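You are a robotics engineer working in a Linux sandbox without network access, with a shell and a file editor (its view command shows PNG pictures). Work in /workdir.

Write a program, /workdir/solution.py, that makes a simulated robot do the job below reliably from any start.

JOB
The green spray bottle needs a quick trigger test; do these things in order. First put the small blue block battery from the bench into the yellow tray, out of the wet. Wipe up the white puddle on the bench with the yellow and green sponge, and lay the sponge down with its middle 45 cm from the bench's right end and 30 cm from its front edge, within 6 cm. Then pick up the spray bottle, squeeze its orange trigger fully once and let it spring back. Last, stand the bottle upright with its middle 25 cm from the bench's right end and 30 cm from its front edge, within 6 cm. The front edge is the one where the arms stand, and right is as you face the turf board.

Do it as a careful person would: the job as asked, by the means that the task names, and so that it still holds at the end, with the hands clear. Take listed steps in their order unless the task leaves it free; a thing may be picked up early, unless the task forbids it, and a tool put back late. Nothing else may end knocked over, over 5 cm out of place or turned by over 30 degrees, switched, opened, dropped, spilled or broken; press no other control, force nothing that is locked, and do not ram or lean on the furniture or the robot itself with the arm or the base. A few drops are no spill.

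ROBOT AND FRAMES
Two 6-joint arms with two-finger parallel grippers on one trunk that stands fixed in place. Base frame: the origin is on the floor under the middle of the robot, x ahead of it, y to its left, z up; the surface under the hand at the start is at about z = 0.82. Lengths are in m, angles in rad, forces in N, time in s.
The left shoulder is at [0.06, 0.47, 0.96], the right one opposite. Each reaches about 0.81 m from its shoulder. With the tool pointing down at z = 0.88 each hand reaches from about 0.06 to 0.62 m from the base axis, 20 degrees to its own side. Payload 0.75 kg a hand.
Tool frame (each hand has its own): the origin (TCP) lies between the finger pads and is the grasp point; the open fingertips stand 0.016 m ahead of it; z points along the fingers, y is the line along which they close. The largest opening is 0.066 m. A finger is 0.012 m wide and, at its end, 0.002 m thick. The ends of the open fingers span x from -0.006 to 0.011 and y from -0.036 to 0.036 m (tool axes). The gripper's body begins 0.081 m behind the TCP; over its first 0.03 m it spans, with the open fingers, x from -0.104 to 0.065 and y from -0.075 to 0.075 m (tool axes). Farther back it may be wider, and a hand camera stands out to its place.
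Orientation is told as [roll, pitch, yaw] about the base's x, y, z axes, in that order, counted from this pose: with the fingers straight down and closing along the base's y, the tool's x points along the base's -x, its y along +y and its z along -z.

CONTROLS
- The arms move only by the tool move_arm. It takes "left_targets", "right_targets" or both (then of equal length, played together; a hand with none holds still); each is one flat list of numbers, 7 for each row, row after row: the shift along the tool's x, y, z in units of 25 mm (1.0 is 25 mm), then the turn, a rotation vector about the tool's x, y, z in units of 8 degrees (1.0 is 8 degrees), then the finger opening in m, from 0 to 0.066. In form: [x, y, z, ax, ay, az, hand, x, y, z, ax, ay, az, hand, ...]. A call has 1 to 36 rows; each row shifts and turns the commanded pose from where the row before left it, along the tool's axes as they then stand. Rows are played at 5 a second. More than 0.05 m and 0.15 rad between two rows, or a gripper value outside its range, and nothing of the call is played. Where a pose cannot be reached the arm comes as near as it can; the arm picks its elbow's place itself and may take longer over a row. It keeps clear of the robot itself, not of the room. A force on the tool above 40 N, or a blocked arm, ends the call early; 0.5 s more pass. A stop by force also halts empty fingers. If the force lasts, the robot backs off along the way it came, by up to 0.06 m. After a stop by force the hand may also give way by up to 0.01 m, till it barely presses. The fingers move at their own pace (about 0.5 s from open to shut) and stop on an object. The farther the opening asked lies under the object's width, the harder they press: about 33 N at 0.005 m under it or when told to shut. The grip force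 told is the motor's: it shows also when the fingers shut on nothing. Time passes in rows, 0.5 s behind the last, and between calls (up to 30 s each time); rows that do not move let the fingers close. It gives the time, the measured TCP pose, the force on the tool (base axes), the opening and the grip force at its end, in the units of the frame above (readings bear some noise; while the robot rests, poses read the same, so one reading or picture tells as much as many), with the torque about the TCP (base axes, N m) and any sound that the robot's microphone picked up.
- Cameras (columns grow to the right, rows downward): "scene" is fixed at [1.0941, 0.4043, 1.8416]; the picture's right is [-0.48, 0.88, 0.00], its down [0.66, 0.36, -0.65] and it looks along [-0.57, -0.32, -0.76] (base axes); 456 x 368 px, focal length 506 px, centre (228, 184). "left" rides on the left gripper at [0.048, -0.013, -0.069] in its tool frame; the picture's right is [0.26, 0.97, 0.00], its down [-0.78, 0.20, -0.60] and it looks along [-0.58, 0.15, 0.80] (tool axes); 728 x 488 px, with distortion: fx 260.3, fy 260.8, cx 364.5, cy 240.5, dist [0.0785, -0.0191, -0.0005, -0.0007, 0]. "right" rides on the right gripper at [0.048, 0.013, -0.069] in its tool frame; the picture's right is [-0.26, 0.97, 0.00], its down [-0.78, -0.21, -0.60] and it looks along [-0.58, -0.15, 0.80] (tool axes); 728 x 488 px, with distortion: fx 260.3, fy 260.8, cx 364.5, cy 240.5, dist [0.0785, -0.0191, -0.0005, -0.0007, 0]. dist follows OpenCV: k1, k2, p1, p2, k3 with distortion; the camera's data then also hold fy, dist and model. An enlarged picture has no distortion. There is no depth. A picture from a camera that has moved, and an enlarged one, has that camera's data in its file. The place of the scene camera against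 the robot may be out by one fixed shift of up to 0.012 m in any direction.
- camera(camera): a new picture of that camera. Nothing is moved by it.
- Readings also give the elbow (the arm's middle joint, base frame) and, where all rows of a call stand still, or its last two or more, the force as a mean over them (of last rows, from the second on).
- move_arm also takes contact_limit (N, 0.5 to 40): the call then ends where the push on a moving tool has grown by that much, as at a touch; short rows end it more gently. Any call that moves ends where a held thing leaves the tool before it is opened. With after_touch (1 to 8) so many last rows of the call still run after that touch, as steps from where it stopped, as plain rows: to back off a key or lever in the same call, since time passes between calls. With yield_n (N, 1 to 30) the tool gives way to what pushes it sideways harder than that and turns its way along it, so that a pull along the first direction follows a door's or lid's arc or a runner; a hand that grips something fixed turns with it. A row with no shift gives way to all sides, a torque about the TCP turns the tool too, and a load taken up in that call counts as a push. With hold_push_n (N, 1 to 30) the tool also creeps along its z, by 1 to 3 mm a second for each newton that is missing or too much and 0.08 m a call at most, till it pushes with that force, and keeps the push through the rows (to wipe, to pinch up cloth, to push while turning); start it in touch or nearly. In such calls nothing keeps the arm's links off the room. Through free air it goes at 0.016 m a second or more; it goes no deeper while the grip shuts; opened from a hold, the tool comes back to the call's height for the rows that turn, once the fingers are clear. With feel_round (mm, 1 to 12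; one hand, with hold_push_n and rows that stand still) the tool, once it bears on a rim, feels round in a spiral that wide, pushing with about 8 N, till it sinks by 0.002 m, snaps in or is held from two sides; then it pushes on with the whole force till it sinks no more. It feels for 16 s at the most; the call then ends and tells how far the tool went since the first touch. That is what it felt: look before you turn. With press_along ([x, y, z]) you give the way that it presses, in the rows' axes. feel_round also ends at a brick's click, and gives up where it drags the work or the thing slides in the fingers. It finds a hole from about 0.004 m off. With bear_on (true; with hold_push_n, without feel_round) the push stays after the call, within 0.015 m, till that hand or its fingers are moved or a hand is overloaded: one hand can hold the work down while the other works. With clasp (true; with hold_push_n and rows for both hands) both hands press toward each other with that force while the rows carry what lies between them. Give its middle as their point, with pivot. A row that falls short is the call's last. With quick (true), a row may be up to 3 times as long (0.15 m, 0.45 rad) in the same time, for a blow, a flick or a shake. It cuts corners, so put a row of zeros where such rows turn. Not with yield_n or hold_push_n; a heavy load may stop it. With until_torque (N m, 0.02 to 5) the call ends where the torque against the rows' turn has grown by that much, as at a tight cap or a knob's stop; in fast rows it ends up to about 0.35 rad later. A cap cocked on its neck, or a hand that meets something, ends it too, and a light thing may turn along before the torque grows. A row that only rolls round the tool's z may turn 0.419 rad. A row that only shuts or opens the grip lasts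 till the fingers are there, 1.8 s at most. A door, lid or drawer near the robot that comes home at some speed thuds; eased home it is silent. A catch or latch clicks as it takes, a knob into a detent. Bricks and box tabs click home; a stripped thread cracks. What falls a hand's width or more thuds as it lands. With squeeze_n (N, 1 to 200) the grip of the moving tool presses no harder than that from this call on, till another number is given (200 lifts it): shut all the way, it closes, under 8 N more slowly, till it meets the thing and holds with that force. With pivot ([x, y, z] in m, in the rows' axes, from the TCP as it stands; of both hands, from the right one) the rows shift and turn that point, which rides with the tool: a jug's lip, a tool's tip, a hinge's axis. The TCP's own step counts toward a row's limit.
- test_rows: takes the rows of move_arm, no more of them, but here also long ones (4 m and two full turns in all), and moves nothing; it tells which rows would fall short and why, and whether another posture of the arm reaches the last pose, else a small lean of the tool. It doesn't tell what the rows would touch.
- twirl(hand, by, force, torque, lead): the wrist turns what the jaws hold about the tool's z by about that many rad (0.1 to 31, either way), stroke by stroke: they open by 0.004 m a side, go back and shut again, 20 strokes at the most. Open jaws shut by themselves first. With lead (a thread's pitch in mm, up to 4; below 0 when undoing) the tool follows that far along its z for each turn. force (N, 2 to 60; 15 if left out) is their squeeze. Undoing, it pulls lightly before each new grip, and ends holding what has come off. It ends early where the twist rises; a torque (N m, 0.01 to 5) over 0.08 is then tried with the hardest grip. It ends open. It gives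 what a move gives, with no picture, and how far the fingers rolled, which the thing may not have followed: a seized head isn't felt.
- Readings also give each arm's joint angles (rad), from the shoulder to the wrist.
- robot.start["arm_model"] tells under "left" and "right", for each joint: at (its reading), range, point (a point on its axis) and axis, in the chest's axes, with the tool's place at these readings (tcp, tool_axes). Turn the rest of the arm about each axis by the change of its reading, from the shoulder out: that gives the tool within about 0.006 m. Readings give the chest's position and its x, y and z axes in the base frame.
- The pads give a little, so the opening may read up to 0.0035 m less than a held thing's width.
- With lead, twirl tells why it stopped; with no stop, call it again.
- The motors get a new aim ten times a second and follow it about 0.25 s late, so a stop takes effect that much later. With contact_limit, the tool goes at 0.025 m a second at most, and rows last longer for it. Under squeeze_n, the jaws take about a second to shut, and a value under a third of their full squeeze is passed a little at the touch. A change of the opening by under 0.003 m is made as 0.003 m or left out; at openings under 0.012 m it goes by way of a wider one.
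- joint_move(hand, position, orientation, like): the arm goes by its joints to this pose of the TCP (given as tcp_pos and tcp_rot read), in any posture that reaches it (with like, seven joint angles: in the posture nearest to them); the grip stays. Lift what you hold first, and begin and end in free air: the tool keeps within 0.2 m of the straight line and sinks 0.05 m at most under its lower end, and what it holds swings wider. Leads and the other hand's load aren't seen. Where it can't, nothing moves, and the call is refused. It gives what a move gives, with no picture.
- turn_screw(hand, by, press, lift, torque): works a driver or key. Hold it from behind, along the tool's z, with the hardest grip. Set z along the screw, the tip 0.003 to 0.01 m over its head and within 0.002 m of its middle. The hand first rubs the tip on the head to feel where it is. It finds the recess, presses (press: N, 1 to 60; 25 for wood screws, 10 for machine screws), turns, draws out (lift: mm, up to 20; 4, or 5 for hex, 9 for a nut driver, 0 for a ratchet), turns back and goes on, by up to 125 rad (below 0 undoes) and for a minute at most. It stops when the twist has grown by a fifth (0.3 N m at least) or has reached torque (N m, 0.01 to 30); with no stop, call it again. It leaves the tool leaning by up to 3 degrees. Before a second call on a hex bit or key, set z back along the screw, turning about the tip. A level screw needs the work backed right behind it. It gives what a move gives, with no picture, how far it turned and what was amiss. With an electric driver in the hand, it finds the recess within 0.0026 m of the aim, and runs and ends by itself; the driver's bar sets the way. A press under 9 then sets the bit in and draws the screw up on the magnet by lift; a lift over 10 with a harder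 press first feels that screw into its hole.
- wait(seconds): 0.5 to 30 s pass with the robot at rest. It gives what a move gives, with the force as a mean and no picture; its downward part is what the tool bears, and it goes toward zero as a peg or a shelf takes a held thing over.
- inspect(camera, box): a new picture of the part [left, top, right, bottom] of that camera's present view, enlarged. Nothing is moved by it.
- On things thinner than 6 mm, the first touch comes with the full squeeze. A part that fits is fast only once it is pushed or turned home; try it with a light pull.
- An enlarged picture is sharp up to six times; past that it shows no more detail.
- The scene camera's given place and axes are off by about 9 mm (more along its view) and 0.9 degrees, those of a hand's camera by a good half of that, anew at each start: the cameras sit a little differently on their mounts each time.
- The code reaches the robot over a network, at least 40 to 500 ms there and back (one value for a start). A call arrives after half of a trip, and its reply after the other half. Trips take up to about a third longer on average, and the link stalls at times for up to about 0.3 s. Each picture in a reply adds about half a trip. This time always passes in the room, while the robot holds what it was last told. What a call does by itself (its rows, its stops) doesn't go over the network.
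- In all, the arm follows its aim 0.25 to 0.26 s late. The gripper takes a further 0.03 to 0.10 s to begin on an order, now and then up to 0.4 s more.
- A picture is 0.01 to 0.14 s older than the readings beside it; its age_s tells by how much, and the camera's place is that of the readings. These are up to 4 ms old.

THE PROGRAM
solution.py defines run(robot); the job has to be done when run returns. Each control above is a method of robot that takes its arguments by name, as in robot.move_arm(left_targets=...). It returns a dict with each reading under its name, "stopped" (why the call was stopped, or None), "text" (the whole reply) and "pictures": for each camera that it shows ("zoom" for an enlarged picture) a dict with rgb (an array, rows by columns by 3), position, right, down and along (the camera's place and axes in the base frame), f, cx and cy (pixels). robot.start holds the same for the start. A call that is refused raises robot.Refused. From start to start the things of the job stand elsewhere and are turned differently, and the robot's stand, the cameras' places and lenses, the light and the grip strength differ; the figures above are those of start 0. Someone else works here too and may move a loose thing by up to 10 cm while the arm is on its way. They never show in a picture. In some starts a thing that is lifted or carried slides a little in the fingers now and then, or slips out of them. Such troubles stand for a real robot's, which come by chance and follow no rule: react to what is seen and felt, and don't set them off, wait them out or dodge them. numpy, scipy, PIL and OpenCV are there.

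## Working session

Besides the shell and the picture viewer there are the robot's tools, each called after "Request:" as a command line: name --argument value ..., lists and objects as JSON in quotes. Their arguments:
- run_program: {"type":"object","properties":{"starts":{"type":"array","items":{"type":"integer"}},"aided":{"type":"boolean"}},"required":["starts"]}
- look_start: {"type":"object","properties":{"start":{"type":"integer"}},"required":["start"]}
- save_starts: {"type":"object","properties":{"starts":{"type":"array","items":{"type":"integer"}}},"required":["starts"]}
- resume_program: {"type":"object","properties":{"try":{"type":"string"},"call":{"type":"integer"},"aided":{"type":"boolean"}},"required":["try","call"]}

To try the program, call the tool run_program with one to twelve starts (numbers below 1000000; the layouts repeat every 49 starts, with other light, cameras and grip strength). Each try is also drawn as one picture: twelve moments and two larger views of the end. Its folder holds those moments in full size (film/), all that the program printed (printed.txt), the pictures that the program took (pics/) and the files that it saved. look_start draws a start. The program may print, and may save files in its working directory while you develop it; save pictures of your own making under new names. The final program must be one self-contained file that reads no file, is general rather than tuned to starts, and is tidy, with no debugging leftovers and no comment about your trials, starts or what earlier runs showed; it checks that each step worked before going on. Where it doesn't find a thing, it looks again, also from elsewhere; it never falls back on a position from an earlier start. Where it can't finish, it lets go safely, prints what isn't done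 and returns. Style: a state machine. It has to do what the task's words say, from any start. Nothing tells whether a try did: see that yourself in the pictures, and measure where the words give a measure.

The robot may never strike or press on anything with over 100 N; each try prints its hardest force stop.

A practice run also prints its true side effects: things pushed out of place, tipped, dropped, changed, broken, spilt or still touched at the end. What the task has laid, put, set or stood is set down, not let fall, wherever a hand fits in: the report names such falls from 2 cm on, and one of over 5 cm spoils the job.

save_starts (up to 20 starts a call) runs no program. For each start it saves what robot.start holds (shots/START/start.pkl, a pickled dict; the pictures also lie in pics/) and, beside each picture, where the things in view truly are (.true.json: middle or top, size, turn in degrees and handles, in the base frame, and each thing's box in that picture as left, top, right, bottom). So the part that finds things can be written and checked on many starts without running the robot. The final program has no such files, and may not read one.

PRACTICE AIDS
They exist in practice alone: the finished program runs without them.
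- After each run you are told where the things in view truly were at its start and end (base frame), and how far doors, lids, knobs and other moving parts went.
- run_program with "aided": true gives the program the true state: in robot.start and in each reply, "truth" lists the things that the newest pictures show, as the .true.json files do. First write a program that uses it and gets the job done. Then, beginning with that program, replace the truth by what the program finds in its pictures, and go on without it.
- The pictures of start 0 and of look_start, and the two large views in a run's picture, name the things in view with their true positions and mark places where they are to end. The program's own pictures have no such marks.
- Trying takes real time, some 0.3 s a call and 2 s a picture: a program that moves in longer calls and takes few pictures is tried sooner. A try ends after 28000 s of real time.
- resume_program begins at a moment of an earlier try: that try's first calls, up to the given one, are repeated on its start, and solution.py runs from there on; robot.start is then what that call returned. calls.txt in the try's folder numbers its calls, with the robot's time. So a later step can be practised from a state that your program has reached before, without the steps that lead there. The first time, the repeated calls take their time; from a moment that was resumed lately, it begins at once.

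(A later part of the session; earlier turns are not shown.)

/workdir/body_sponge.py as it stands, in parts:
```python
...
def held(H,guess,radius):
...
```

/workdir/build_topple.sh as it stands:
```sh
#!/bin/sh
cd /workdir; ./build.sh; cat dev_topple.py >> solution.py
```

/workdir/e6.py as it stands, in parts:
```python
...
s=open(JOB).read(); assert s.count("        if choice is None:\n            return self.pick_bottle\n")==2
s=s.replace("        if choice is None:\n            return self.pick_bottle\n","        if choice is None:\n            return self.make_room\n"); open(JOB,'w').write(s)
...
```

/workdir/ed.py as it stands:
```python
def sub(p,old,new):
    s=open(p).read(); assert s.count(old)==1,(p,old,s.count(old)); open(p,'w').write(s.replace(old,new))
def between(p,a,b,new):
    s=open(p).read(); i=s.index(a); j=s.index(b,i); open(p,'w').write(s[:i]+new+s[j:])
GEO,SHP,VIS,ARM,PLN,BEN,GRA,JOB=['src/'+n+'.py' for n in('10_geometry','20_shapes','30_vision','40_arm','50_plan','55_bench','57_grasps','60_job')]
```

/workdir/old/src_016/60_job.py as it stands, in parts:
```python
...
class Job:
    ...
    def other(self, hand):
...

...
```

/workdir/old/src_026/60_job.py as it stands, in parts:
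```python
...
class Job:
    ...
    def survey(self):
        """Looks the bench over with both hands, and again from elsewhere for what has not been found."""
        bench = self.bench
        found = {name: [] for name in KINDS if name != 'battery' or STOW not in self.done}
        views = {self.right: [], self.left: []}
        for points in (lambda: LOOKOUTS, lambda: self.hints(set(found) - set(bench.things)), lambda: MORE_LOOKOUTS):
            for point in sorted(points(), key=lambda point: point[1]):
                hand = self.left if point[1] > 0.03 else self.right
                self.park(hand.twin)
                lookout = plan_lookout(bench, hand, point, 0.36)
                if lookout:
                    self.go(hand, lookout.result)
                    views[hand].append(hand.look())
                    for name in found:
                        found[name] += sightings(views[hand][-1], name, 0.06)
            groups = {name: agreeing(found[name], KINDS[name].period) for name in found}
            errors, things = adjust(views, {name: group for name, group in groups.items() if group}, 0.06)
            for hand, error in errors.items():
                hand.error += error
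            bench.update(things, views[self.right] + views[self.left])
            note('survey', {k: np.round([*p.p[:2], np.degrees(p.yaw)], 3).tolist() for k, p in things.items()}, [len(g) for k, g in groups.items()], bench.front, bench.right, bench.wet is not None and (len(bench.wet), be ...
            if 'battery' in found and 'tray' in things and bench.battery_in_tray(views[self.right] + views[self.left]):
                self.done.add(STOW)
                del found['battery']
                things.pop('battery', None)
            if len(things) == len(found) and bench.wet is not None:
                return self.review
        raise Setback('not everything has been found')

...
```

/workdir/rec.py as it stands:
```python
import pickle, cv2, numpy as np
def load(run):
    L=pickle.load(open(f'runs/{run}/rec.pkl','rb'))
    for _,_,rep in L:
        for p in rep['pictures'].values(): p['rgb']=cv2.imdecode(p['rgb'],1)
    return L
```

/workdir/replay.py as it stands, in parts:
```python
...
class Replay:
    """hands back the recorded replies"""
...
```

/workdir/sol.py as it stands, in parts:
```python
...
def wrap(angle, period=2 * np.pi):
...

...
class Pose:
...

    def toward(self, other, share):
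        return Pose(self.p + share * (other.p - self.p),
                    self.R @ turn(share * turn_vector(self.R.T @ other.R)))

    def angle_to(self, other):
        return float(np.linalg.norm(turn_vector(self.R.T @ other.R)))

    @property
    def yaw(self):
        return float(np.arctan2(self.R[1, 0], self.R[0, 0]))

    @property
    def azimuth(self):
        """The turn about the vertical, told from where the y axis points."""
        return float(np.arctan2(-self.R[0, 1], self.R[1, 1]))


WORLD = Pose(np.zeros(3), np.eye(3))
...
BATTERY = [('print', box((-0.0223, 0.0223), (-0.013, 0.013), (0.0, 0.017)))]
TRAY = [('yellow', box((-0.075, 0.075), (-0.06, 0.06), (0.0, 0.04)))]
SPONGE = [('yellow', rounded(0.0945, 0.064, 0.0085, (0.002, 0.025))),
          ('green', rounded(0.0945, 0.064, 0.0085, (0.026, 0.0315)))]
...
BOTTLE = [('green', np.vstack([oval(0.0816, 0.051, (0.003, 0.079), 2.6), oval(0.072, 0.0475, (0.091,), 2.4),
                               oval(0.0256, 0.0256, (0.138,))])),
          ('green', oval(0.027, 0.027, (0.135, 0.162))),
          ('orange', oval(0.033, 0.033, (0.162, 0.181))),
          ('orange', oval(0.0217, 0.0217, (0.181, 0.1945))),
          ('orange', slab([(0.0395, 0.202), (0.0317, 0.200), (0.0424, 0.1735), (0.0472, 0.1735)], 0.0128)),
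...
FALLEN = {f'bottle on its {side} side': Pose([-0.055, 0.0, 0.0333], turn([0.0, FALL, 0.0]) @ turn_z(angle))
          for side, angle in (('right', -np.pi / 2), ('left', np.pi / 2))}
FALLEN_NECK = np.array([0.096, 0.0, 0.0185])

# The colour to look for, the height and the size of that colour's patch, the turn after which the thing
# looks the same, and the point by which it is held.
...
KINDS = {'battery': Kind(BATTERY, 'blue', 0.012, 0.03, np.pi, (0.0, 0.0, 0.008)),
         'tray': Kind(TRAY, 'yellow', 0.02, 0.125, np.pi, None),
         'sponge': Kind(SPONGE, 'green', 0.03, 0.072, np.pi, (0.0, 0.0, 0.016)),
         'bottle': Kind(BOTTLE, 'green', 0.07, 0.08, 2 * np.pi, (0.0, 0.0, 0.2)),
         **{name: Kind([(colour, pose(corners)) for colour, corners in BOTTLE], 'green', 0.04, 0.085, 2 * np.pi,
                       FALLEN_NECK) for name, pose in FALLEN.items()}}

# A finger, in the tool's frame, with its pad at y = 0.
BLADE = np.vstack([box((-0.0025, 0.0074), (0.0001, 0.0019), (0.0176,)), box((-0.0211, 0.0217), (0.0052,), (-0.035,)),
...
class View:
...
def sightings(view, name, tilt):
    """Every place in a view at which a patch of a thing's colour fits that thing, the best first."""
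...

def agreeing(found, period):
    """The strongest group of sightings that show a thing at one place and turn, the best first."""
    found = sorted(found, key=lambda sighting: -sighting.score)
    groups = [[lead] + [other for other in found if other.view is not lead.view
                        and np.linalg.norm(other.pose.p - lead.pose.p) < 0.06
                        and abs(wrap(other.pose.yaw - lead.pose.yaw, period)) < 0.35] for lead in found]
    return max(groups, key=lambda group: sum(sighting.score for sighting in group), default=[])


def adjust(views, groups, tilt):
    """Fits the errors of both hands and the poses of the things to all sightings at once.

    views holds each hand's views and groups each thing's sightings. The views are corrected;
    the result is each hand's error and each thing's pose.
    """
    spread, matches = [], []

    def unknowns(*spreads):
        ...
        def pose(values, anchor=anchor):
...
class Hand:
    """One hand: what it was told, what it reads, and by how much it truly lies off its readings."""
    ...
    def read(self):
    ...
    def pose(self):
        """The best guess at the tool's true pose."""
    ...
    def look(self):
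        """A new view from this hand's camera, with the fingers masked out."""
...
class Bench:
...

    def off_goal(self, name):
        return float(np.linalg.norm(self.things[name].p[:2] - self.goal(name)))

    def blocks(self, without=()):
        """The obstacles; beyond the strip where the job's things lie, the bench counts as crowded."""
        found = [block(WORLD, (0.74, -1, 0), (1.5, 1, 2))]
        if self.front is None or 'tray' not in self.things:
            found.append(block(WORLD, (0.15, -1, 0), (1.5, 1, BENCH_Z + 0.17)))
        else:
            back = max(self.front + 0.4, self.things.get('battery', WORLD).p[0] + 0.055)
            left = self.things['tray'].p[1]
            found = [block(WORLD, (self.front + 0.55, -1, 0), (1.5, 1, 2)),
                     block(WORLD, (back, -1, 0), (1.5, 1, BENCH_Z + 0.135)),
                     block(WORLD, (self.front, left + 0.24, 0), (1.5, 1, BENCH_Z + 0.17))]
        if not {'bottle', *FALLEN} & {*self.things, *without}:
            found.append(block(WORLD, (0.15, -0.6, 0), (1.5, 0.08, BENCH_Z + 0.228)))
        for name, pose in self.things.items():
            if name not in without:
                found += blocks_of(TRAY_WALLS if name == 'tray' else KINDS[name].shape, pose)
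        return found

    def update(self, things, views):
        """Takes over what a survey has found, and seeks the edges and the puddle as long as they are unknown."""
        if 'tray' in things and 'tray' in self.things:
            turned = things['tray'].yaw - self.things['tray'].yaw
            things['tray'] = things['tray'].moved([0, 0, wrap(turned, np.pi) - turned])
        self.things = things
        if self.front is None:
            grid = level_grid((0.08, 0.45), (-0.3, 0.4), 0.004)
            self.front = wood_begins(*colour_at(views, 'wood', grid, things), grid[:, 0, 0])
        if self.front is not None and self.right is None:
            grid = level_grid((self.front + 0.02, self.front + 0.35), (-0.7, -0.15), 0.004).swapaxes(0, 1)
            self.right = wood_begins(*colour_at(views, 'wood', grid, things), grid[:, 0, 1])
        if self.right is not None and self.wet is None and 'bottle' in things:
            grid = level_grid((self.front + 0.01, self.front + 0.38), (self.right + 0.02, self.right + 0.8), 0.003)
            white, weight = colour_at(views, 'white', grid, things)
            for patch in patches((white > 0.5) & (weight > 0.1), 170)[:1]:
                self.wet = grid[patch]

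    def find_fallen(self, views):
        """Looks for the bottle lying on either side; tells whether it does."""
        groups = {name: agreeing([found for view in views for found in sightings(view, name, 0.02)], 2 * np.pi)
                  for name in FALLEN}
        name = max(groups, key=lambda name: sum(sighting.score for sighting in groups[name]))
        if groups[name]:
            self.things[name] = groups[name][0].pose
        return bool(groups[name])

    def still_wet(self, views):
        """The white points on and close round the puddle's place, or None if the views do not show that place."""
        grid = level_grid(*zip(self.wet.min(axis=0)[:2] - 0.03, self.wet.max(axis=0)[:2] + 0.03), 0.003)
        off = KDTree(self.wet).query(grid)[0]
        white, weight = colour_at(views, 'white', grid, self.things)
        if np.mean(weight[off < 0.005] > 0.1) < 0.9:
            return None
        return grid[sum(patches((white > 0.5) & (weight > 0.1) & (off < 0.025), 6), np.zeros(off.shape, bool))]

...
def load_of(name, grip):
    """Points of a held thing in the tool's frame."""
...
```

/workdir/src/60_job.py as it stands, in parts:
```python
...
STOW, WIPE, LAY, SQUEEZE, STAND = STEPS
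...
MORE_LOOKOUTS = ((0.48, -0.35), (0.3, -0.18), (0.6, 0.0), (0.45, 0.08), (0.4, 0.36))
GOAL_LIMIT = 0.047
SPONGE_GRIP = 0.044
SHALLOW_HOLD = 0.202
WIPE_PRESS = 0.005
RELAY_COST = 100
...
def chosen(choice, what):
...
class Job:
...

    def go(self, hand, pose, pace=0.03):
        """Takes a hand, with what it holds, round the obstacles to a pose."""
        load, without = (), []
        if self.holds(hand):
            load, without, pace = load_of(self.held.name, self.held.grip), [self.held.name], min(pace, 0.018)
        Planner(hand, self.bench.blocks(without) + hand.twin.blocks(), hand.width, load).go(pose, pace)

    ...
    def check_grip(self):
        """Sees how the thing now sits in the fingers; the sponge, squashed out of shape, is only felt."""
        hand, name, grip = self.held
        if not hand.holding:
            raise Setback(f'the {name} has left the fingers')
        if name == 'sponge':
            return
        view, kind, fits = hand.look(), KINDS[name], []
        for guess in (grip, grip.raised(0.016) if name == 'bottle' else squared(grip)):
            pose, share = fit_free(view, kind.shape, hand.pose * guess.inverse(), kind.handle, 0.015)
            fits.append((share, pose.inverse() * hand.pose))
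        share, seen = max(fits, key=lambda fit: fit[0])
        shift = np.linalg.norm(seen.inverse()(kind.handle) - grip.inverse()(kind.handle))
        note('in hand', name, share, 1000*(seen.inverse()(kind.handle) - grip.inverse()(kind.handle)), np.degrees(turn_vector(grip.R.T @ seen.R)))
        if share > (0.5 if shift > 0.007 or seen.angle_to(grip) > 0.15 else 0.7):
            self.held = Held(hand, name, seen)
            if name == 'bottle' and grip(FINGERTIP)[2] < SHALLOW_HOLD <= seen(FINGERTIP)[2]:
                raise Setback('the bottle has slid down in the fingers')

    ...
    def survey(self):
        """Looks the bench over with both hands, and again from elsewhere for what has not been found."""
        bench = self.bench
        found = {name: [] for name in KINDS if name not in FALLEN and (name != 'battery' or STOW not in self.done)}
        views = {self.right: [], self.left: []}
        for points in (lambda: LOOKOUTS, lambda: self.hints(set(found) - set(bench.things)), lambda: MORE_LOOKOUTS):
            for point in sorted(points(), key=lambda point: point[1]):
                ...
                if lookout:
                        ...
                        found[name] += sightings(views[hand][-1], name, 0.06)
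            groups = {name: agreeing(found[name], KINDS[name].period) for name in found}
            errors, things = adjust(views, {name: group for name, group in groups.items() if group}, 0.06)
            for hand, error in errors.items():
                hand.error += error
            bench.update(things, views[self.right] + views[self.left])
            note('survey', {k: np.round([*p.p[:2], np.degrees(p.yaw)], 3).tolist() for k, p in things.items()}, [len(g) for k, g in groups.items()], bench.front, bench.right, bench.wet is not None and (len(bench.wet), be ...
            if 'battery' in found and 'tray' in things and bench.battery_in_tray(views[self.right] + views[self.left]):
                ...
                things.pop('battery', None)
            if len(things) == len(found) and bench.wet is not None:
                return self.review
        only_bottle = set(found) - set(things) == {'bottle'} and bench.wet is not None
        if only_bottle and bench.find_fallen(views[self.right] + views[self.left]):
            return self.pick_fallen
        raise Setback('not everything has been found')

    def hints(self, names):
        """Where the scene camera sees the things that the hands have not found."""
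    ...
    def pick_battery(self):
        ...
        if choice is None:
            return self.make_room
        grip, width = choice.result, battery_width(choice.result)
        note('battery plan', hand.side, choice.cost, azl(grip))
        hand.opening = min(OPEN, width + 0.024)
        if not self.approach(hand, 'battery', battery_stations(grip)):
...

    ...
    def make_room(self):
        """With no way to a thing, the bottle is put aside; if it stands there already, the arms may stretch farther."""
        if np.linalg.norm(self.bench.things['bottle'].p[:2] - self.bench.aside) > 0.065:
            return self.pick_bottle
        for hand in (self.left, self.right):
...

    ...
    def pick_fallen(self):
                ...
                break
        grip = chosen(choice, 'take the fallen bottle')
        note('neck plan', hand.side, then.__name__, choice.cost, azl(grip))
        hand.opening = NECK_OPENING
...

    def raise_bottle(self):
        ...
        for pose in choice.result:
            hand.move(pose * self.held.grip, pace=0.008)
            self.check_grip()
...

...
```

View /workdir/runs/027_start1/film.png

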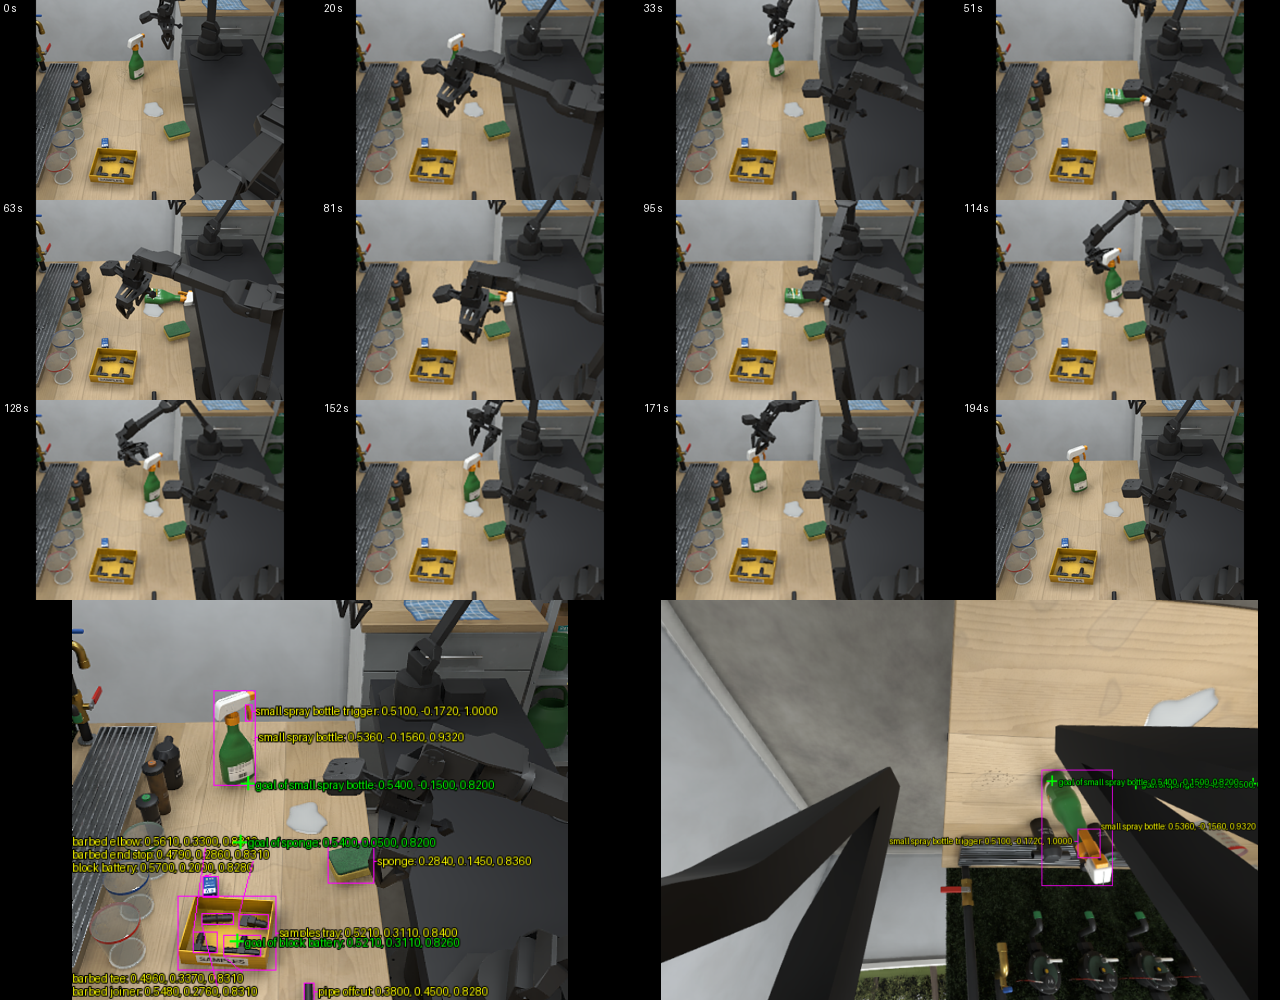

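```bash
cd /workdir; cat > t42.py <<'EOF'
from replay import *
import glob,re,sys
from multiprocessing import Pool
def one(d):
    run=d[5:]; lines=open(d+'/log.txt').read().split('\n'); out=[]
    L=load(run); R=Replay(L); H={h:Hand(R,h) for h in('left','right')}
    ends=[];last=0
    for l in lines:
        m=re.match(r'\s+#(\d+)',l)
        if m: last=int(m[1])
        if l.startswith('survey'): ends.append(last)
    ends=[e for k,e in enumerate(ends) if k==0 or e-ends[k-1]>8][:4]
    for e in ends:
        ns=[n for n in range(e+1) if L[n][0]=='camera' and L[n][1]['camera']!='scene'][-5:]
        V=[]
        for n in ns:
            R.n=n; h=H[L[n][1]['camera']]; h.reply=next(L[k][2] for k in range(n,-1,-1) if L[k][0]!='camera'); V.append(h.look())
        G={k:agreeing(sum((sightings(v,k,.06) for v in V),[]),KINDS[k].period) for k in ('bottle',*FALLEN)}
        out.append(f'{run} #{e} '+' | '.join(f'{sum(s.score for s in g):5.1f} ({len(g)})' for g in G.values()))
    return '\n'.join(out)
if __name__=='__main__':
    with Pool(2) as p:
        for o in p.imap(one,sorted(sum((glob.glob(f'runs/{k}*') for k in sys.argv[1:]),[]))):
            if o: print(o,flush=True)
EOF
time python3 t42.py 027 022_start132 025 024 2>&1 | tail -90
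grep -h "^in hand" runs/02[2-5]*/log.txt | python3 -c "
import sys,re,numpy as np
for l in sys.stdin:
    v=[float(x) for x in re.findall(r'-?\d+\.?\d*',l)]; s=v[0]; sh=np.linalg.norm(v[1:4]); a=np.linalg.norm(v[4:7])
    if .5<s<=.7 and sh<=7 and 3<a<8.6: print(l.strip())
"
```

```text
022_start132 #14  19.8 (3) |   0.0 (0) |   0.0 (0)
022_start132 #43  21.3 (4) |   0.7 (1) |   0.8 (1)
022_start132 #153   1.6 (1) |  22.3 (5) |  30.8 (5)
022_start132 #168   1.2 (1) |  24.1 (5) |  31.9 (5)
024_start132 #14  23.1 (4) |   0.0 (0) |   0.8 (1)
024_start132 #43  24.0 (5) |   0.9 (1) |   0.8 (1)
024_start132 #69  22.1 (4) |   0.0 (0) |   0.7 (1)
024_start132 #250  14.8 (2) |   2.3 (1) |   2.0 (1)
024_start135 #14   7.7 (1) |   1.1 (1) |   1.0 (1)
024_start135 #218  28.3 (4) |   1.0 (1) |   1.0 (1)
024_start142 #14   4.5 (1) |   2.6 (1) |   1.9 (1)
024_start142 #153  27.5 (4) |   1.3 (1) |   1.5 (1)
024_start145 #14  25.8 (3) |   0.9 (1) |   0.9 (1)
024_start145 #207  11.8 (2) |   0.0 (0) |   0.0 (0)
024_start146 #14  22.8 (5) |   0.8 (1) |   0.8 (1)
024_start146 #113  21.9 (4) |   1.4 (1) |   1.4 (1)
024_start146 #242  27.6 (4) |   1.9 (1) |   1.8 (1)
024_start146 #295  23.2 (4) |   2.0 (1) |   1.8 (1)
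024_start147 #14  28.6 (4) |   1.4 (1) |   1.4 (1)
024_start147 #159  27.7 (4) |   0.0 (0) |   0.0 (0)
024_start148 #14  30.6 (4) |   0.9 (1) |   0.9 (1)
024_start148 #153  20.9 (4) |   0.0 (0) |   0.0 (0)
024_start149 #14   2.6 (1) |   1.1 (1) |   0.7 (1)
024_start149 #156  28.1 (4) |   0.0 (0) |   0.0 (0)
024_start150 #14  20.7 (3) |   0.6 (1) |   0.6 (1)
024_start150 #33  14.1 (3) |   0.0 (0) |   0.0 (0)
024_start150 #170  25.2 (4) |   0.0 (0) |   0.0 (0)
024_start151 #14   5.9 (1) |   0.0 (0) |   0.0 (0)
024_start151 #128   8.7 (1) |   0.0 (0) |   0.0 (0)
024_start151 #181  28.8 (4) |   0.0 (0) |   0.0 (0)
024_start153 #14  26.2 (4) |   0.0 (0) |   0.0 (0)
024_start153 #151  27.6 (4) |   0.0 (0) |   0.0 (0)
025_start138 #14   7.4 (1) |   0.0 (0) |   0.0 (0)
025_start138 #153  21.7 (3) |   1.1 (1) |   1.1 (1)
025_start145 #14  26.1 (3) |   1.1 (1) |   0.8 (1)
025_start145 #50  12.0 (2) |   2.2 (1) |   2.1 (1)
025_start145 #62   7.0 (1) |   2.3 (1) |   2.2 (1)
025_start145 #200  20.5 (3) |   0.0 (0) |   0.0 (0)
025_start146 #14  22.5 (5) |   0.9 (1) |   0.8 (1)
025_start146 #68  25.4 (5) |   0.0 (0) |   0.0 (0)
025_start146 #170  19.1 (3) |   1.4 (1) |   1.4 (1)
025_start154 #14  21.8 (3) |   0.0 (0) |   0.0 (0)
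025_start154 #152  22.1 (4) |   2.1 (1) |   2.0 (1)
025_start155 #14   7.0 (1) |   2.1 (1) |   1.0 (1)
025_start155 #153  27.9 (4) |   1.8 (1) |   1.8 (1)
025_start156 #15  17.4 (3) |   2.6 (1) |   2.0 (1)
025_start156 #122  19.9 (3) |   0.7 (1) |   0.0 (0)
025_start156 #177  22.5 (3) |   0.7 (1) |   0.0 (0)
025_start157 #14  17.5 (3) |   1.3 (1) |   1.3 (1)
025_start157 #183  25.9 (4) |   3.2 (2) |   3.1 (2)
025_start158 #14   8.4 (2) |   0.0 (0) |   0.0 (0)
025_start158 #70   1.9 (1) |   0.0 (0) |   0.0 (0)
025_start158 #136   2.6 (1) |   2.5 (1) |   2.4 (1)
025_start158 #295  26.4 (4) |   1.4 (1) |   1.4 (1)
025_start159 #14   7.1 (1) |   0.9 (1) |   1.0 (1)
025_start159 #147  20.4 (3) |   1.7 (1) |   1.7 (1)
025_start160 #14  20.4 (3) |   3.2 (1) |   3.1 (1)
025_start160 #197  36.6 (5) |   0.9 (1) |   0.9 (1)
025_start161 #14   4.6 (1) |   1.6 (1) |   1.6 (1)
025_start161 #63   4.8 (1) |   1.0 (1) |   1.0 (1)
025_start161 #85   4.2 (1) |   0.8 (1) |   0.0 (0)
025_start161 #241  28.8 (4) |   1.0 (1) |   1.0 (1)
025_start162 #14  29.4 (4) |   0.0 (0) |   0.0 (0)
025_start162 #153  21.9 (3) |   0.0 (0) |   0.0 (0)
027_start1 #14  30.4 (4) |   1.2 (1) |   1.2 (1)
027_start1 #44   0.0 (0) |  10.1 (3) |  17.5 (3)
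027_start1 #57   0.0 (0) |  10.7 (2) |  16.3 (2)
027_start1 #100  22.7 (4) |   0.9 (1) |   1.1 (1)
027_start2 #14   2.6 (1) |   1.1 (1) |   1.1 (1)
027_start2 #47   1.1 (1) |  28.3 (5) |   9.8 (3)
027_start2 #62   1.4 (1) |  27.0 (5) |   9.3 (3)
027_start2 #77   1.6 (1) |  27.7 (5) |   9.2 (3)
027_start3 #14  12.6 (2) |   0.8 (1) |   0.6 (1)
027_start3 #43   0.4 (1) |   6.9 (3) |  23.6 (4)
027_start3 #55   0.0 (0) |   7.8 (3) |  23.8 (4)
027_start3 #68   0.0 (0) |  10.0 (3) |  25.4 (4)
in hand bottle 0.644 [6.1 0.6 1.3] [-2.4  1.9  2.9]
in hand bottle 0.68 [-0.704  0.987 -0.283] [-0.5 -5.1  0.6]
in hand bottle 0.607 [-0.3 -1.3  0.9] [-1.4 -4.4 -0.2]
real	1m21.140s
user	2m32.202s
sys	0m2.125s
```

```bash
cd /workdir; cat > e10.py <<'EOF'
from ed import *
between(SHP, "# The colour to look for", "# A finger, in the tool's frame", '''POSTURES = {'bottle', *FALLEN}

# The colour to look for, the height and the size of that colour's patch, the turn after which the thing looks
# the same, the point by which it is held, and the score below which it may have been mistaken for another thing.
Kind = namedtuple('Kind', 'shape colour height size period handle doubtful')
KINDS = {'battery': Kind(BATTERY, 'blue', 0.012, 0.03, np.pi, (0.0, 0.0, 0.008), 0),
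         'tray': Kind(TRAY, 'yellow', 0.02, 0.125, np.pi, None, 0),
         'sponge': Kind(SPONGE, 'green', 0.03, 0.072, np.pi, (0.0, 0.0, 0.016), 0),
         'bottle': Kind(BOTTLE, 'green', 0.07, 0.08, 2 * np.pi, (0.0, 0.0, 0.2), 3),
         **{name: Kind([(colour, pose(corners)) for colour, corners in BOTTLE], 'green', 0.04, 0.085, 2 * np.pi,
                       FALLEN_NECK, 7) for name, pose in FALLEN.items()}}

''')
sub(SHP, "0.0185])\n\nPOSTURES", "0.0185])\nPOSTURES")
between(VIS, "def agreeing(", "def adjust(", '''def strength(group):
    return sum(sighting.score for sighting in group)


def agreeing(found, period):
    """The strongest group of sightings that show a thing at one place and turn, the best first."""
    found = sorted(found, key=lambda sighting: -sighting.score)
    groups = [[lead] + [other for other in found if other.view is not lead.view
                        and np.linalg.norm(other.pose.p - lead.pose.p) < 0.06
                        and abs(wrap(other.pose.yaw - lead.pose.yaw, period)) < 0.35] for lead in found]
    return max(groups, key=strength, default=[])


def credible(found):
    """Of each thing's sightings, the group that can be believed; the bottle has one posture only."""
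    groups = {name: agreeing(found[name], KINDS[name].period) for name in found}
    surplus = {name: strength(group) - KINDS[name].doubtful for name, group in groups.items()}
    unlikely = sorted(POSTURES, key=surplus.get)[:-1]
    return {name: group for name, group in groups.items() if surplus[name] > 0 and name not in unlikely}


''')
between(BEN, "    def find_fallen(", "    def still_wet(", "")
sub(BEN, "        if not {'bottle', *FALLEN} & {*self.things, *without}:", "        if not POSTURES & {*self.things, *without}:")
sub(BEN, "self.wet is None and 'bottle' in things:", "self.wet is None and self.posture:")
sub(BEN, """            back = max(self.front + 0.4, self.things.get('battery', WORLD).p[0] + 0.055)
""", """            back = max(self.front + 0.4, self.things.get('battery', WORLD).p[0] + 0.055,
                       *(self.things.get(name, WORLD)(FALLEN_NECK)[0] + 0.035 for name in FALLEN))
""")
sub(BEN, """    def off_goal(""", '''    @property
    def posture(self):
        """The name under which the bottle has been found, or None."""
        return next((name for name in self.things if name in POSTURES), None)

    def missing(self, names):
        return set(names) - set(self.things) - (POSTURES if self.posture else set())

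    def off_goal(''')
sub(JOB, "found = {name: [] for name in KINDS if name not in FALLEN and (name != 'battery' or STOW not in self.done)}",
 "found = {name: [] for name in KINDS if name != 'battery' or STOW not in self.done}")
sub(JOB, "self.hints(set(found) - set(bench.things))", "self.hints(bench.missing(found))")
sub(JOB, """            groups = {name: agreeing(found[name], KINDS[name].period) for name in found}
            errors, things = adjust(views, {name: group for name, group in groups.items() if group}, 0.06)
""", """            errors, things = adjust(views, credible(found), 0.06)
""")
sub(JOB, "[len(g) for k, g in groups.items()]", "[round(float(strength(agreeing(g, KINDS[k].period))), 1) for k, g in found.items()]")
sub(JOB, """            if len(things) == len(found) and bench.wet is not None:
                return self.review
        only_bottle = set(found) - set(things) == {'bottle'} and bench.wet is not None
        if only_bottle and bench.find_fallen(views[self.right] + views[self.left]):
            return self.pick_fallen
""", """            if not bench.missing(found) and bench.wet is not None:
                return self.pick_fallen if bench.posture in FALLEN else self.review
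""")
sub(JOB, "seen.angle_to(grip) > 0.15", "seen.angle_to(grip) > 0.09")
sub(JOB, """        if np.linalg.norm(self.bench.things['bottle'].p[:2] - self.bench.aside) > 0.065:
""", """        bench = self.bench
        if bench.posture == 'bottle' and np.linalg.norm(bench.things['bottle'].p[:2] - bench.aside) > 0.065:
""")
sub(JOB, """        bench = self.bench
        name, = set(FALLEN) & set(bench.things)
""", """        bench, name = self.bench, self.bench.posture
""")
sub(JOB, """        grip = chosen(choice, 'take the fallen bottle')
""", """        else:
            return self.make_room
        grip = choice.result
""")
sub(JOB, """            load, without, pace = load_of(self.held.name, self.held.grip), [self.held.name], min(pace, 0.018)
""", """            load, without = load_of(self.held.name, self.held.grip), [self.held.name]
            pace = BOTTLE_PACE if self.held.name in POSTURES else CARRY_PACE
""")
sub(JOB, "    def go(self, hand, pose, pace=0.03):", "    def go(self, hand, pose):")
sub(JOB, "        load, without = (), []\n", "        load, without, pace = (), [], 0.03\n")
sub(JOB, "pose * self.held.grip, pace=0.008)", "pose * self.held.grip, pace=BOTTLE_PACE)")
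sub(JOB, "GOAL_LIMIT = 0.047\n", "GOAL_LIMIT = 0.047\n# Metres a row; the tall bottle, which tips easily, goes slowly.\nCARRY_PACE, BOTTLE_PACE = 0.018, 0.008\n")
EOF
python3 e10.py; grep -n "self.go(" src/60_job.py | cut -c1-150; ./build_topple.sh
```

```text
74:            self.go(hand, pose)
101:        self.go(hand, chosen(plan_lookout(self.bench, hand, point, far), 'look at the bench there'))
131:        self.go(hand, self.bench.things[name] * stations[0])
175:        self.go(hand, (place * self.held.grip).raised(0.025))
228:                    self.go(hand, lookout.result)
363:        self.go(hand, (strokes[0] * self.held.grip).raised(0.025))
374:        self.go(hand, (chosen(plan_goal(bench, hand, 'sponge', grip), 'lay the sponge down') * grip).raised(0.025))
436:        self.go(holder, choice.result.raised(0.025 - SQUEEZE_LIFT) * self.held.grip)
```

Request:
run_program --starts '[2,3,5,6,7,8,11]'

```text
start 2: the program ran to its end; ended at 246 s after 154 calls; force stops 0; side effects: sponge was laid on the spill, not wiped over it; picture: runs/028_start2/film.png
truly, at the start (base frame, m): block battery middle [0.59, 0.165, 0.828], turned -96.0 degrees; samples tray middle [0.557, 0.315, 0.84], turned -78.0 degrees; sponge middle [0.397, 0.197, 0.836]; bench top top [0.615, 0.37, 0.82], turned -90.0 degrees; small spray bottle middle [0.279, -0.199, 0.932], turned 10.0 degrees; barbed tee middle [0.541, 0.283, 0.831], turned -78.0 degrees; barbed elbow middle [0.527, 0.347, 0.831], turned -78.0 degrees; barbed end stop middle [0.594, 0.283, 0.831], turned -88.0 degrees; pipe offcut middle [0.405, 0.45, 0.828], turned -90.0 degrees; barbed joiner middle [0.582, 0.351, 0.831], turned -70.0 degrees; catch cup middle [0.72, 0.14, 0.868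], turned -90.0 degrees; filter head middle [0.725, -0.13, 0.917], turned -90.0 degrees; catch cup middle [0.73, 0.24, 0.868], turned -90.0 degrees; sprinkler cap with the brown nozzle middle [0.73, -0.035, 0.946], turned -90.0 degrees; sprinkler riser with the brown nozzle middle [0.73, -0.035, 0.9], slid to -0.0 (shut 0.0, open 0.08); sprinkler cap with the green nozzle middle [0.735, 0.035, 0.911], turned -90.0 degrees
truly, at the end (base frame, m): block battery middle [0.59, 0.165, 0.828], turned -96.0 degrees; samples tray middle [0.557, 0.315, 0.84], turned -78.0 degrees; sponge middle [0.397, 0.197, 0.836]; bench top top [0.615, 0.37, 0.82], turned -90.0 degrees; small spray bottle trigger middle [0.575, -0.134, 1.0], turned to -0.0 degrees (shut 0.0, open 20.0); small spray bottle middle [0.548, -0.149, 0.932], turned -151.0 degrees; pipe offcut middle [0.405, 0.45, 0.828], turned -90.0 degrees; barbed elbow middle [0.527, 0.347, 0.831], turned -78.0 degrees; measuring jug middle [0.36, 0.685, 0.892], turned -90.0 degrees; barbed tee middle [0.541, 0.283, 0.831], turned -78.0 degrees; barbed joiner middle [0.582, 0.351, 0.831], turned -70.0 degrees; barbed end stop middle [0.594, 0.283, 0.831], turned -88.0 degrees
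truly, parts that move: sprinkler riser with the brown nozzle slides from 0 (shut) to 80 (open) mm: -0 at the start, -0 to -0 on the way, -0 at the end; sprinkler riser with the green nozzle slides from 0 (shut) to 45 (open) mm: -0 at the start, -0 to -0 on the way, -0 at the end; small spray bottle trigger turns from 0 (shut) to 20 (open) degrees: -0 at the start, -0 to -0 on the way, -0 at the end; drip line bleed lever turns from 0 (shut) to 90 (open) degrees: 0 at the start, 0 to 0 on the way, 0 at the end; blue tap lever turns from 0 (shut) to 90 (open) degrees: 0 at the start, 0 to 0 on the way, 0 at the end
raise_bottle: the bottle is not in sight

start 3: the program ran to its end; ended at 224 s after 141 calls; force stops 0; side effects: spray tipped; sponge was laid on the spill, not wiped over it; picture: runs/028_start3/film.png
truly, at the start (base frame, m): block battery middle [0.65, 0.142, 0.828], turned 159.0 degrees; samples tray middle [0.583, 0.437, 0.84], turned 77.0 degrees; sponge middle [0.355, 0.33, 0.836]; bench top top [0.615, 0.47, 0.82], turned -90.0 degrees; small spray bottle trigger middle [0.328, -0.122, 1.0], turned to -0.0 degrees (shut 0.0, open 20.0); small spray bottle middle [0.326, -0.153, 0.932], turned -94.0 degrees; barbed joiner middle [0.545, 0.415, 0.831], turned 85.0 degrees; barbed elbow middle [0.597, 0.395, 0.831], turned 77.0 degrees; pipe offcut middle [0.392, 0.55, 0.828], turned -90.0 degrees; barbed end stop middle [0.563, 0.481, 0.831], turned 67.0 degrees; catch cup middle [0.707, 0.24, 0.868], turned -90.0 degrees; sprinkler cap with the green nozzle middle [0.722, 0.135, 0.911], turned -90.0 degrees; sprinkler cap with the brown nozzle middle [0.717, 0.065, 0.946], turned -90.0 degrees; barbed tee middle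 [0.612, 0.459, 0.831], turned 77.0 degrees; sprinkler riser with the green nozzle middle [0.722, 0.135, 0.882], slid to -0.0 (shut 0.0, open 0.045); catch cup middle [0.717, 0.34, 0.868], turned -90.0 degrees
truly, at the end (base frame, m): block battery middle [0.65, 0.142, 0.828], turned 159.0 degrees; samples tray middle [0.583, 0.437, 0.84], turned 77.0 degrees; sponge middle [0.355, 0.33, 0.836]; bench top top [0.615, 0.47, 0.82], turned -90.0 degrees; small spray bottle trigger middle [0.687, -0.08, 0.836], turned to -0.0 degrees (shut 0.0, open 20.0); small spray bottle middle [0.616, -0.06, 0.842], turned -130.0 degrees; pipe offcut middle [0.392, 0.55, 0.828], turned -90.0 degrees; barbed joiner middle [0.545, 0.415, 0.831], turned 85.0 degrees; barbed end stop middle [0.563, 0.481, 0.831], turned 67.0 degrees; barbed elbow middle [0.597, 0.395, 0.831], turned 77.0 degrees
truly, parts that move: small spray bottle trigger turns from 0 (shut) to 20 (open) degrees: -0 at the start, -0 to -0 on the way, -0 at the end; sprinkler riser with the green nozzle slides from 0 (shut) to 45 (open) mm: -0 at the start, -0 to -0 on the way, -0 at the end; sprinkler riser with the brown nozzle slides from 0 (shut) to 80 (open) mm: -0 at the start, -0 to -0 on the way, -0 at the end; drip line bleed lever turns from 0 (shut) to 90 (open) degrees: 0 at the start, 0 to 0 on the way, 0 at the end; blue tap lever turns from 0 (shut) to 90 (open) degrees: 0 at the start, 0 to 0 on the way, 0 at the end
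not done: stand the bottle in its place

start 5: the program ran to its end; ended at 277 s after 159 calls; force stops 0; side effects: sponge was laid on the spill, not wiped over it; picture: runs/028_start5/film.png
truly, at the start (base frame, m): block battery middle [0.56, -0.015, 0.828], turned -95.0 degrees; samples tray middle [0.515, 0.26, 0.84], turned 57.0 degrees; sponge middle [0.321, 0.198, 0.836]; bench top top [0.565, 0.37, 0.82], turned -90.0 degrees; small spray bottle trigger middle [0.317, -0.141, 1.0], turned to -0.0 degrees (shut 0.0, open 20.0); small spray bottle middle [0.347, -0.149, 0.932], turned -15.0 degrees; barbed joiner middle [0.472, 0.252, 0.831], turned 65.0 degrees; barbed elbow middle [0.514, 0.216, 0.831], turned 57.0 degrees; filter head middle [0.669, -0.13, 0.917], turned -90.0 degrees; sprinkler cap with the brown nozzle middle [0.674, -0.035, 0.946], turned -90.0 degrees; sprinkler riser with the brown nozzle middle [0.674, -0.035, 0.9], slid to -0.0 (shut 0.0, open 0.08); filter bowl middle [0.669, -0.13, 0.861], turned -90.0 degrees; tall pop-up sprinkler middle [0.674, -0.035, 0.88], turned -90.0 degrees; barbed end stop middle [0.512, 0.309, 0.831], turned 47.0 degrees; barbed tee middle [0.55, 0.271, 0.831], turned 57.0 degrees; sprinkler cap with the green nozzle middle [0.679, 0.035, 0.911], turned -90.0 degrees
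truly, at the end (base frame, m): block battery middle [0.56, -0.015, 0.828], turned -95.0 degrees; samples tray middle [0.515, 0.26, 0.84], turned 57.0 degrees; sponge middle [0.321, 0.198, 0.836]; bench top top [0.565, 0.37, 0.82], turned -90.0 degrees; small spray bottle trigger middle [0.453, -0.168, 1.0], turned to -0.0 degrees (shut 0.0, open 20.0); small spray bottle middle [0.48, -0.153, 0.932], turned 31.0 degrees; pipe offcut middle [0.349, 0.45, 0.828], turned -90.0 degrees; barbed joiner middle [0.472, 0.252, 0.831], turned 65.0 degrees; barbed end stop middle [0.512, 0.309, 0.831], turned 47.0 degrees; barbed elbow middle [0.514, 0.216, 0.831], turned 57.0 degrees; barbed tee middle [0.55, 0.271, 0.831], turned 57.0 degrees
truly, parts that move: small spray bottle trigger turns from 0 (shut) to 20 (open) degrees: -0 at the start, -0 to -0 on the way, -0 at the end; sprinkler riser with the brown nozzle slides from 0 (shut) to 80 (open) mm: -0 at the start, -0 to -0 on the way, -0 at the end; sprinkler riser with the green nozzle slides from 0 (shut) to 45 (open) mm: -0 at the start, -0 to -0 on the way, -0 at the end; blue tap lever turns from 0 (shut) to 90 (open) degrees: 0 at the start, 0 to 0 on the way, 0 at the end; drip line bleed lever turns from 0 (shut) to 90 (open) degrees: 0 at the start, 0 to 0 on the way, 0 at the end; drip line diaphragm stem slides from 0 (shut) to 6 (open) mm: -0 at the start, -0 to -0 on the way, -0 at the end
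pick_fallen: the bottle on its right side is not in sight
pick_fallen: the bottle on its right side is not in sight

start 6: the program ran to its end; ended at 381 s after 188 calls; force stops 0; side effects: spray tipped; sponge was laid on the spill, not wiped over it; picture: runs/028_start6/film.png
truly, at the start (base frame, m): block battery middle [0.585, -0.003, 0.828], turned -122.0 degrees; samples tray middle [0.579, 0.31, 0.84], turned -151.0 degrees; sponge middle [0.364, 0.223, 0.836]; bench top top [0.615, 0.37, 0.82], turned -90.0 degrees; small spray bottle trigger middle [0.342, -0.124, 1.0], turned to -0.0 degrees (shut 0.0, open 20.0); small spray bottle middle [0.373, -0.123, 0.932], turned 2.0 degrees; barbed end stop middle [0.559, 0.265, 0.831], turned -161.0 degrees; barbed tee middle [0.543, 0.316, 0.831], turned -151.0 degrees; pipe offcut middle [0.405, 0.45, 0.828], turned -90.0 degrees; barbed joiner middle [0.621, 0.297, 0.831], turned -143.0 degrees; filter head middle [0.725, -0.13, 0.917], turned -90.0 degrees; barbed elbow middle [0.601, 0.348, 0.831], turned -151.0 degrees; sprinkler cap with the brown nozzle middle [0.73, -0.035, 0.946], turned -90.0 degrees; sprinkler riser with the brown nozzle middle [0.73, -0.035, 0.9], slid to -0.0 (shut 0.0, open 0.08); catch cup middle [0.72, 0.14, 0.868], turned -90.0 degrees; filter bowl middle [0.725, -0.13, 0.861], turned -90.0 degrees
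truly, at the end (base frame, m): block battery middle [0.585, -0.003, 0.828], turned -122.0 degrees; samples tray middle [0.579, 0.31, 0.84], turned -151.0 degrees; sponge middle [0.364, 0.223, 0.836]; bench top top [0.615, 0.37, 0.82], turned -90.0 degrees; small spray bottle trigger middle [0.654, -0.263, 0.836], turned to -0.0 degrees (shut 0.0, open 20.0); small spray bottle middle [0.586, -0.234, 0.842], turned 91.0 degrees; pipe offcut middle [0.405, 0.45, 0.828], turned -90.0 degrees; barbed tee middle [0.543, 0.316, 0.831], turned -151.0 degrees; barbed end stop middle [0.559, 0.265, 0.831], turned -161.0 degrees; barbed elbow middle [0.601, 0.348, 0.831], turned -151.0 degrees
truly, parts that move: small spray bottle trigger turns from 0 (shut) to 20 (open) degrees: -0 at the start, -0 to -0 on the way, -0 at the end; sprinkler riser with the brown nozzle slides from 0 (shut) to 80 (open) mm: -0 at the start, -0 to -0 on the way, -0 at the end; sprinkler riser with the green nozzle slides from 0 (shut) to 45 (open) mm: -0 at the start, -0 to -0 on the way, -0 at the end; red mains valve lever turns from 0 (shut) to 90 (open) degrees: -0 at the start, -0 to -0 on the way, -0 at the end; blue tap lever turns from 0 (shut) to 90 (open) degrees: 0 at the start, 0 to 0 on the way, 0 at the end
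pick_fallen: the bottle on its right side is not in sight
pick_fallen: the bottle on its right side is not in sight
pick_fallen: the bottle on its right side is not in sight
pick_fallen: the bottle on its right side is not in sight
pick_fallen: the bottle on its right side is not in sight
pick_fallen: the bottle on its right side is not in sight
pick_fallen: the bottle on its right side is not in sight
pick_fallen: the bottle on its right side is not in sight
pick_fallen: the bottle on its right side is not in sight
not done: stand the bottle in its place

start 7: the program ran to its end; ended at 194 s after 123 calls; force stops 0; side effects: sponge was laid on the spill, not wiped over it; picture: runs/028_start7/film.png
truly, at the start (base frame, m): block battery middle [0.602, -0.022, 0.828], turned 36.0 degrees; samples tray middle [0.589, 0.371, 0.84], turned 49.0 degrees; sponge middle [0.371, 0.198, 0.836]; bench top top [0.665, 0.37, 0.82], turned -90.0 degrees; small spray bottle trigger middle [0.37, -0.22, 1.0], turned to -0.0 degrees (shut 0.0, open 20.0); small spray bottle middle [0.382, -0.192, 0.932], turned 67.0 degrees; barbed elbow middle [0.581, 0.327, 0.831], turned 48.0 degrees; barbed joiner middle [0.545, 0.37, 0.831], turned 57.0 degrees; pipe offcut middle [0.43, 0.45, 0.828], turned -90.0 degrees; barbed tee middle [0.625, 0.377, 0.831], turned 49.0 degrees; barbed end stop middle [0.593, 0.42, 0.831], turned 39.0 degrees
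truly, at the end (base frame, m): block battery middle [0.602, -0.022, 0.828], turned 36.0 degrees; samples tray middle [0.589, 0.371, 0.84], turned 49.0 degrees; sponge middle [0.371, 0.198, 0.836]; bench top top [0.665, 0.37, 0.82], turned -90.0 degrees; small spray bottle trigger middle [0.618, -0.121, 1.0], turned to -0.0 degrees (shut 0.0, open 20.0); small spray bottle middle [0.591, -0.136, 0.932], turned -151.0 degrees; pipe offcut middle [0.43, 0.45, 0.828], turned -90.0 degrees; barbed joiner middle [0.545, 0.37, 0.831], turned 57.0 degrees; measuring jug middle [0.41, 0.685, 0.892], turned -90.0 degrees; barbed elbow middle [0.581, 0.327, 0.831], turned 48.0 degrees; barbed end stop middle [0.593, 0.42, 0.831], turned 39.0 degrees
truly, parts that move: small spray bottle trigger turns from 0 (shut) to 20 (open) degrees: -0 at the start, -0 to -0 on the way, -0 at the end; sprinkler riser with the brown nozzle slides from 0 (shut) to 80 (open) mm: -0 at the start, -0 to -0 on the way, -0 at the end; sprinkler riser with the green nozzle slides from 0 (shut) to 45 (open) mm: -0 at the start, -0 to -0 on the way, -0 at the end
raise_bottle: the bottle is not in sight

start 8: the program ran to its end; ended at 336 s after 186 calls; force stops 0; side effects: spray tipped; sponge was laid on the spill, not wiped over it; picture: runs/028_start8/film.png
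truly, at the start (base frame, m): block battery middle [0.454, 0.185, 0.828], turned -30.0 degrees; samples tray middle [0.437, 0.318, 0.84], turned -175.0 degrees; sponge middle [0.339, 0.115, 0.836]; bench top top [0.565, 0.37, 0.82], turned -90.0 degrees; small spray bottle trigger middle [0.286, -0.261, 1.0], turned to -0.0 degrees (shut 0.0, open 20.0); small spray bottle middle [0.258, -0.25, 0.932], turned 159.0 degrees; barbed end stop middle [0.401, 0.285, 0.831], turned 175.0 degrees; barbed joiner middle [0.47, 0.289, 0.831], turned -167.0 degrees; barbed tee middle [0.407, 0.338, 0.831], turned -175.0 degrees; barbed elbow middle [0.473, 0.344, 0.831], turned -175.0 degrees; pipe offcut middle [0.362, 0.45, 0.828], turned -90.0 degrees; catch cup middle [0.677, 0.14, 0.868], turned -90.0 degrees; sprinkler cap with the green nozzle middle [0.692, 0.035, 0.911], turned -90.0 degrees; sprinkler cap with the brown nozzle middle [0.687, -0.035, 0.946], turned -90.0 degrees; sprinkler riser with the green nozzle middle [0.692, 0.035, 0.882], slid to -0.0 (shut 0.0, open 0.045); filter head middle [0.682, -0.13, 0.917], turned -90.0 degrees
truly, at the end (base frame, m): block battery middle [0.454, 0.185, 0.828], turned -30.0 degrees; samples tray middle [0.437, 0.318, 0.84], turned -175.0 degrees; sponge middle [0.339, 0.115, 0.836]; bench top top [0.565, 0.37, 0.82], turned -90.0 degrees; small spray bottle trigger middle [0.522, 0.021, 0.836], turned to -0.0 degrees (shut 0.0, open 20.0); small spray bottle middle [0.459, -0.018, 0.842], turned -83.0 degrees; pipe offcut middle [0.362, 0.45, 0.828], turned -90.0 degrees; barbed tee middle [0.407, 0.338, 0.831], turned -175.0 degrees; barbed end stop middle [0.401, 0.285, 0.831], turned 175.0 degrees; barbed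 elbow middle [0.473, 0.344, 0.831], turned -175.0 degrees; barbed joiner middle [0.47, 0.289, 0.831], turned -167.0 degrees; measuring jug middle [0.31, 0.685, 0.892], turned -90.0 degrees
truly, parts that move: small spray bottle trigger turns from 0 (shut) to 20 (open) degrees: -0 at the start, -0 to -0 on the way, -0 at the end; sprinkler riser with the green nozzle slides from 0 (shut) to 45 (open) mm: -0 at the start, -0 to -0 on the way, -0 at the end; sprinkler riser with the brown nozzle slides from 0 (shut) to 80 (open) mm: -0 at the start, -0 to -0 on the way, -0 at the end
pick_fallen: the bottle on its left side is not in sight
pick_fallen: the bottle on its left side is not in sight
pick_fallen: the bottle on its left side is not in sight
pick_fallen: the bottle on its left side is not in sight
pick_fallen: the bottle on its left side is not in sight
pick_fallen: the bottle on its left side is not in sight
pick_fallen: the bottle on its left side is not in sight
pick_fallen: the bottle on its left side is not in sight
pick_fallen: the bottle on its left side is not in sight
not done: stand the bottle in its place

start 11: the program ran to its end; ended at 407 s after 238 calls; force stops 0; side effects: sponge was laid on the spill, not wiped over it; picture: runs/028_start11/film.png
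truly, at the start (base frame, m): block battery middle [0.61, 0.119, 0.828], turned -144.0 degrees; samples tray middle [0.557, 0.285, 0.84], turned -40.0 degrees; sponge middle [0.283, 0.164, 0.836]; bench top top [0.615, 0.37, 0.82], turned -90.0 degrees; small spray bottle trigger middle [0.29, -0.117, 1.0], turned to -0.0 degrees (shut 0.0, open 20.0); small spray bottle middle [0.288, -0.086, 0.932], turned 93.0 degrees; barbed elbow middle [0.513, 0.292, 0.831], turned -40.0 degrees; sprinkler cap with the brown nozzle middle [0.718, -0.035, 0.946], turned -90.0 degrees; filter head middle [0.713, -0.13, 0.917], turned -90.0 degrees; barbed tee middle [0.564, 0.249, 0.831], turned -40.0 degrees; sprinkler riser with the brown nozzle middle [0.718, -0.035, 0.9], slid to -0.0 (shut 0.0, open 0.08); tall pop-up sprinkler middle [0.718, -0.035, 0.88], turned -90.0 degrees; pipe offcut middle [0.393, 0.45, 0.828], turned -90.0 degrees; sprinkler cap with the green nozzle middle [0.723, 0.035, 0.911], turned -90.0 degrees; barbed joiner middle [0.554, 0.329, 0.831], turned -32.0 degrees; filter bowl middle [0.713, -0.13, 0.861], turned -90.0 degrees
truly, at the end (base frame, m): block battery middle [0.61, 0.119, 0.828], turned -144.0 degrees; samples tray middle [0.557, 0.285, 0.84], turned -40.0 degrees; sponge middle [0.283, 0.164, 0.836]; bench top top [0.615, 0.37, 0.82], turned -90.0 degrees; small spray bottle trigger middle [0.498, -0.16, 1.0], turned to -0.0 degrees (shut 0.0, open 20.0); small spray bottle middle [0.524, -0.145, 0.932], turned 30.0 degrees; pipe offcut middle [0.393, 0.45, 0.828], turned -90.0 degrees; barbed elbow middle [0.513, 0.292, 0.831], turned -40.0 degrees; measuring jug middle [0.36, 0.685, 0.892], turned -90.0 degrees; barbed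 joiner middle [0.554, 0.329, 0.831], turned -32.0 degrees; barbed tee middle [0.564, 0.249, 0.831], turned -40.0 degrees; barbed end stop middle [0.606, 0.283, 0.831], turned -50.0 degrees
truly, parts that move: small spray bottle trigger turns from 0 (shut) to 20 (open) degrees: -0 at the start, -0 to -0 on the way, -0 at the end; sprinkler riser with the brown nozzle slides from 0 (shut) to 80 (open) mm: -0 at the start, -0 to -0 on the way, -0 at the end; sprinkler riser with the green nozzle slides from 0 (shut) to 45 (open) mm: -0 at the start, -0 to -0 on the way, -0 at the end
pick_fallen: the bottle on its left side is not in sight
pick_fallen: the bottle on its left side is not in sight
pick_fallen: the bottle on its left side is not in sight
raise_bottle: the right arm stopped in row 8 (right hand): the held thing left the tool; the commanded pose is now the measured one
pick_fallen: the bottle on its left side is not in sight
pick_fallen: the bottle on its left side is not in sight
```

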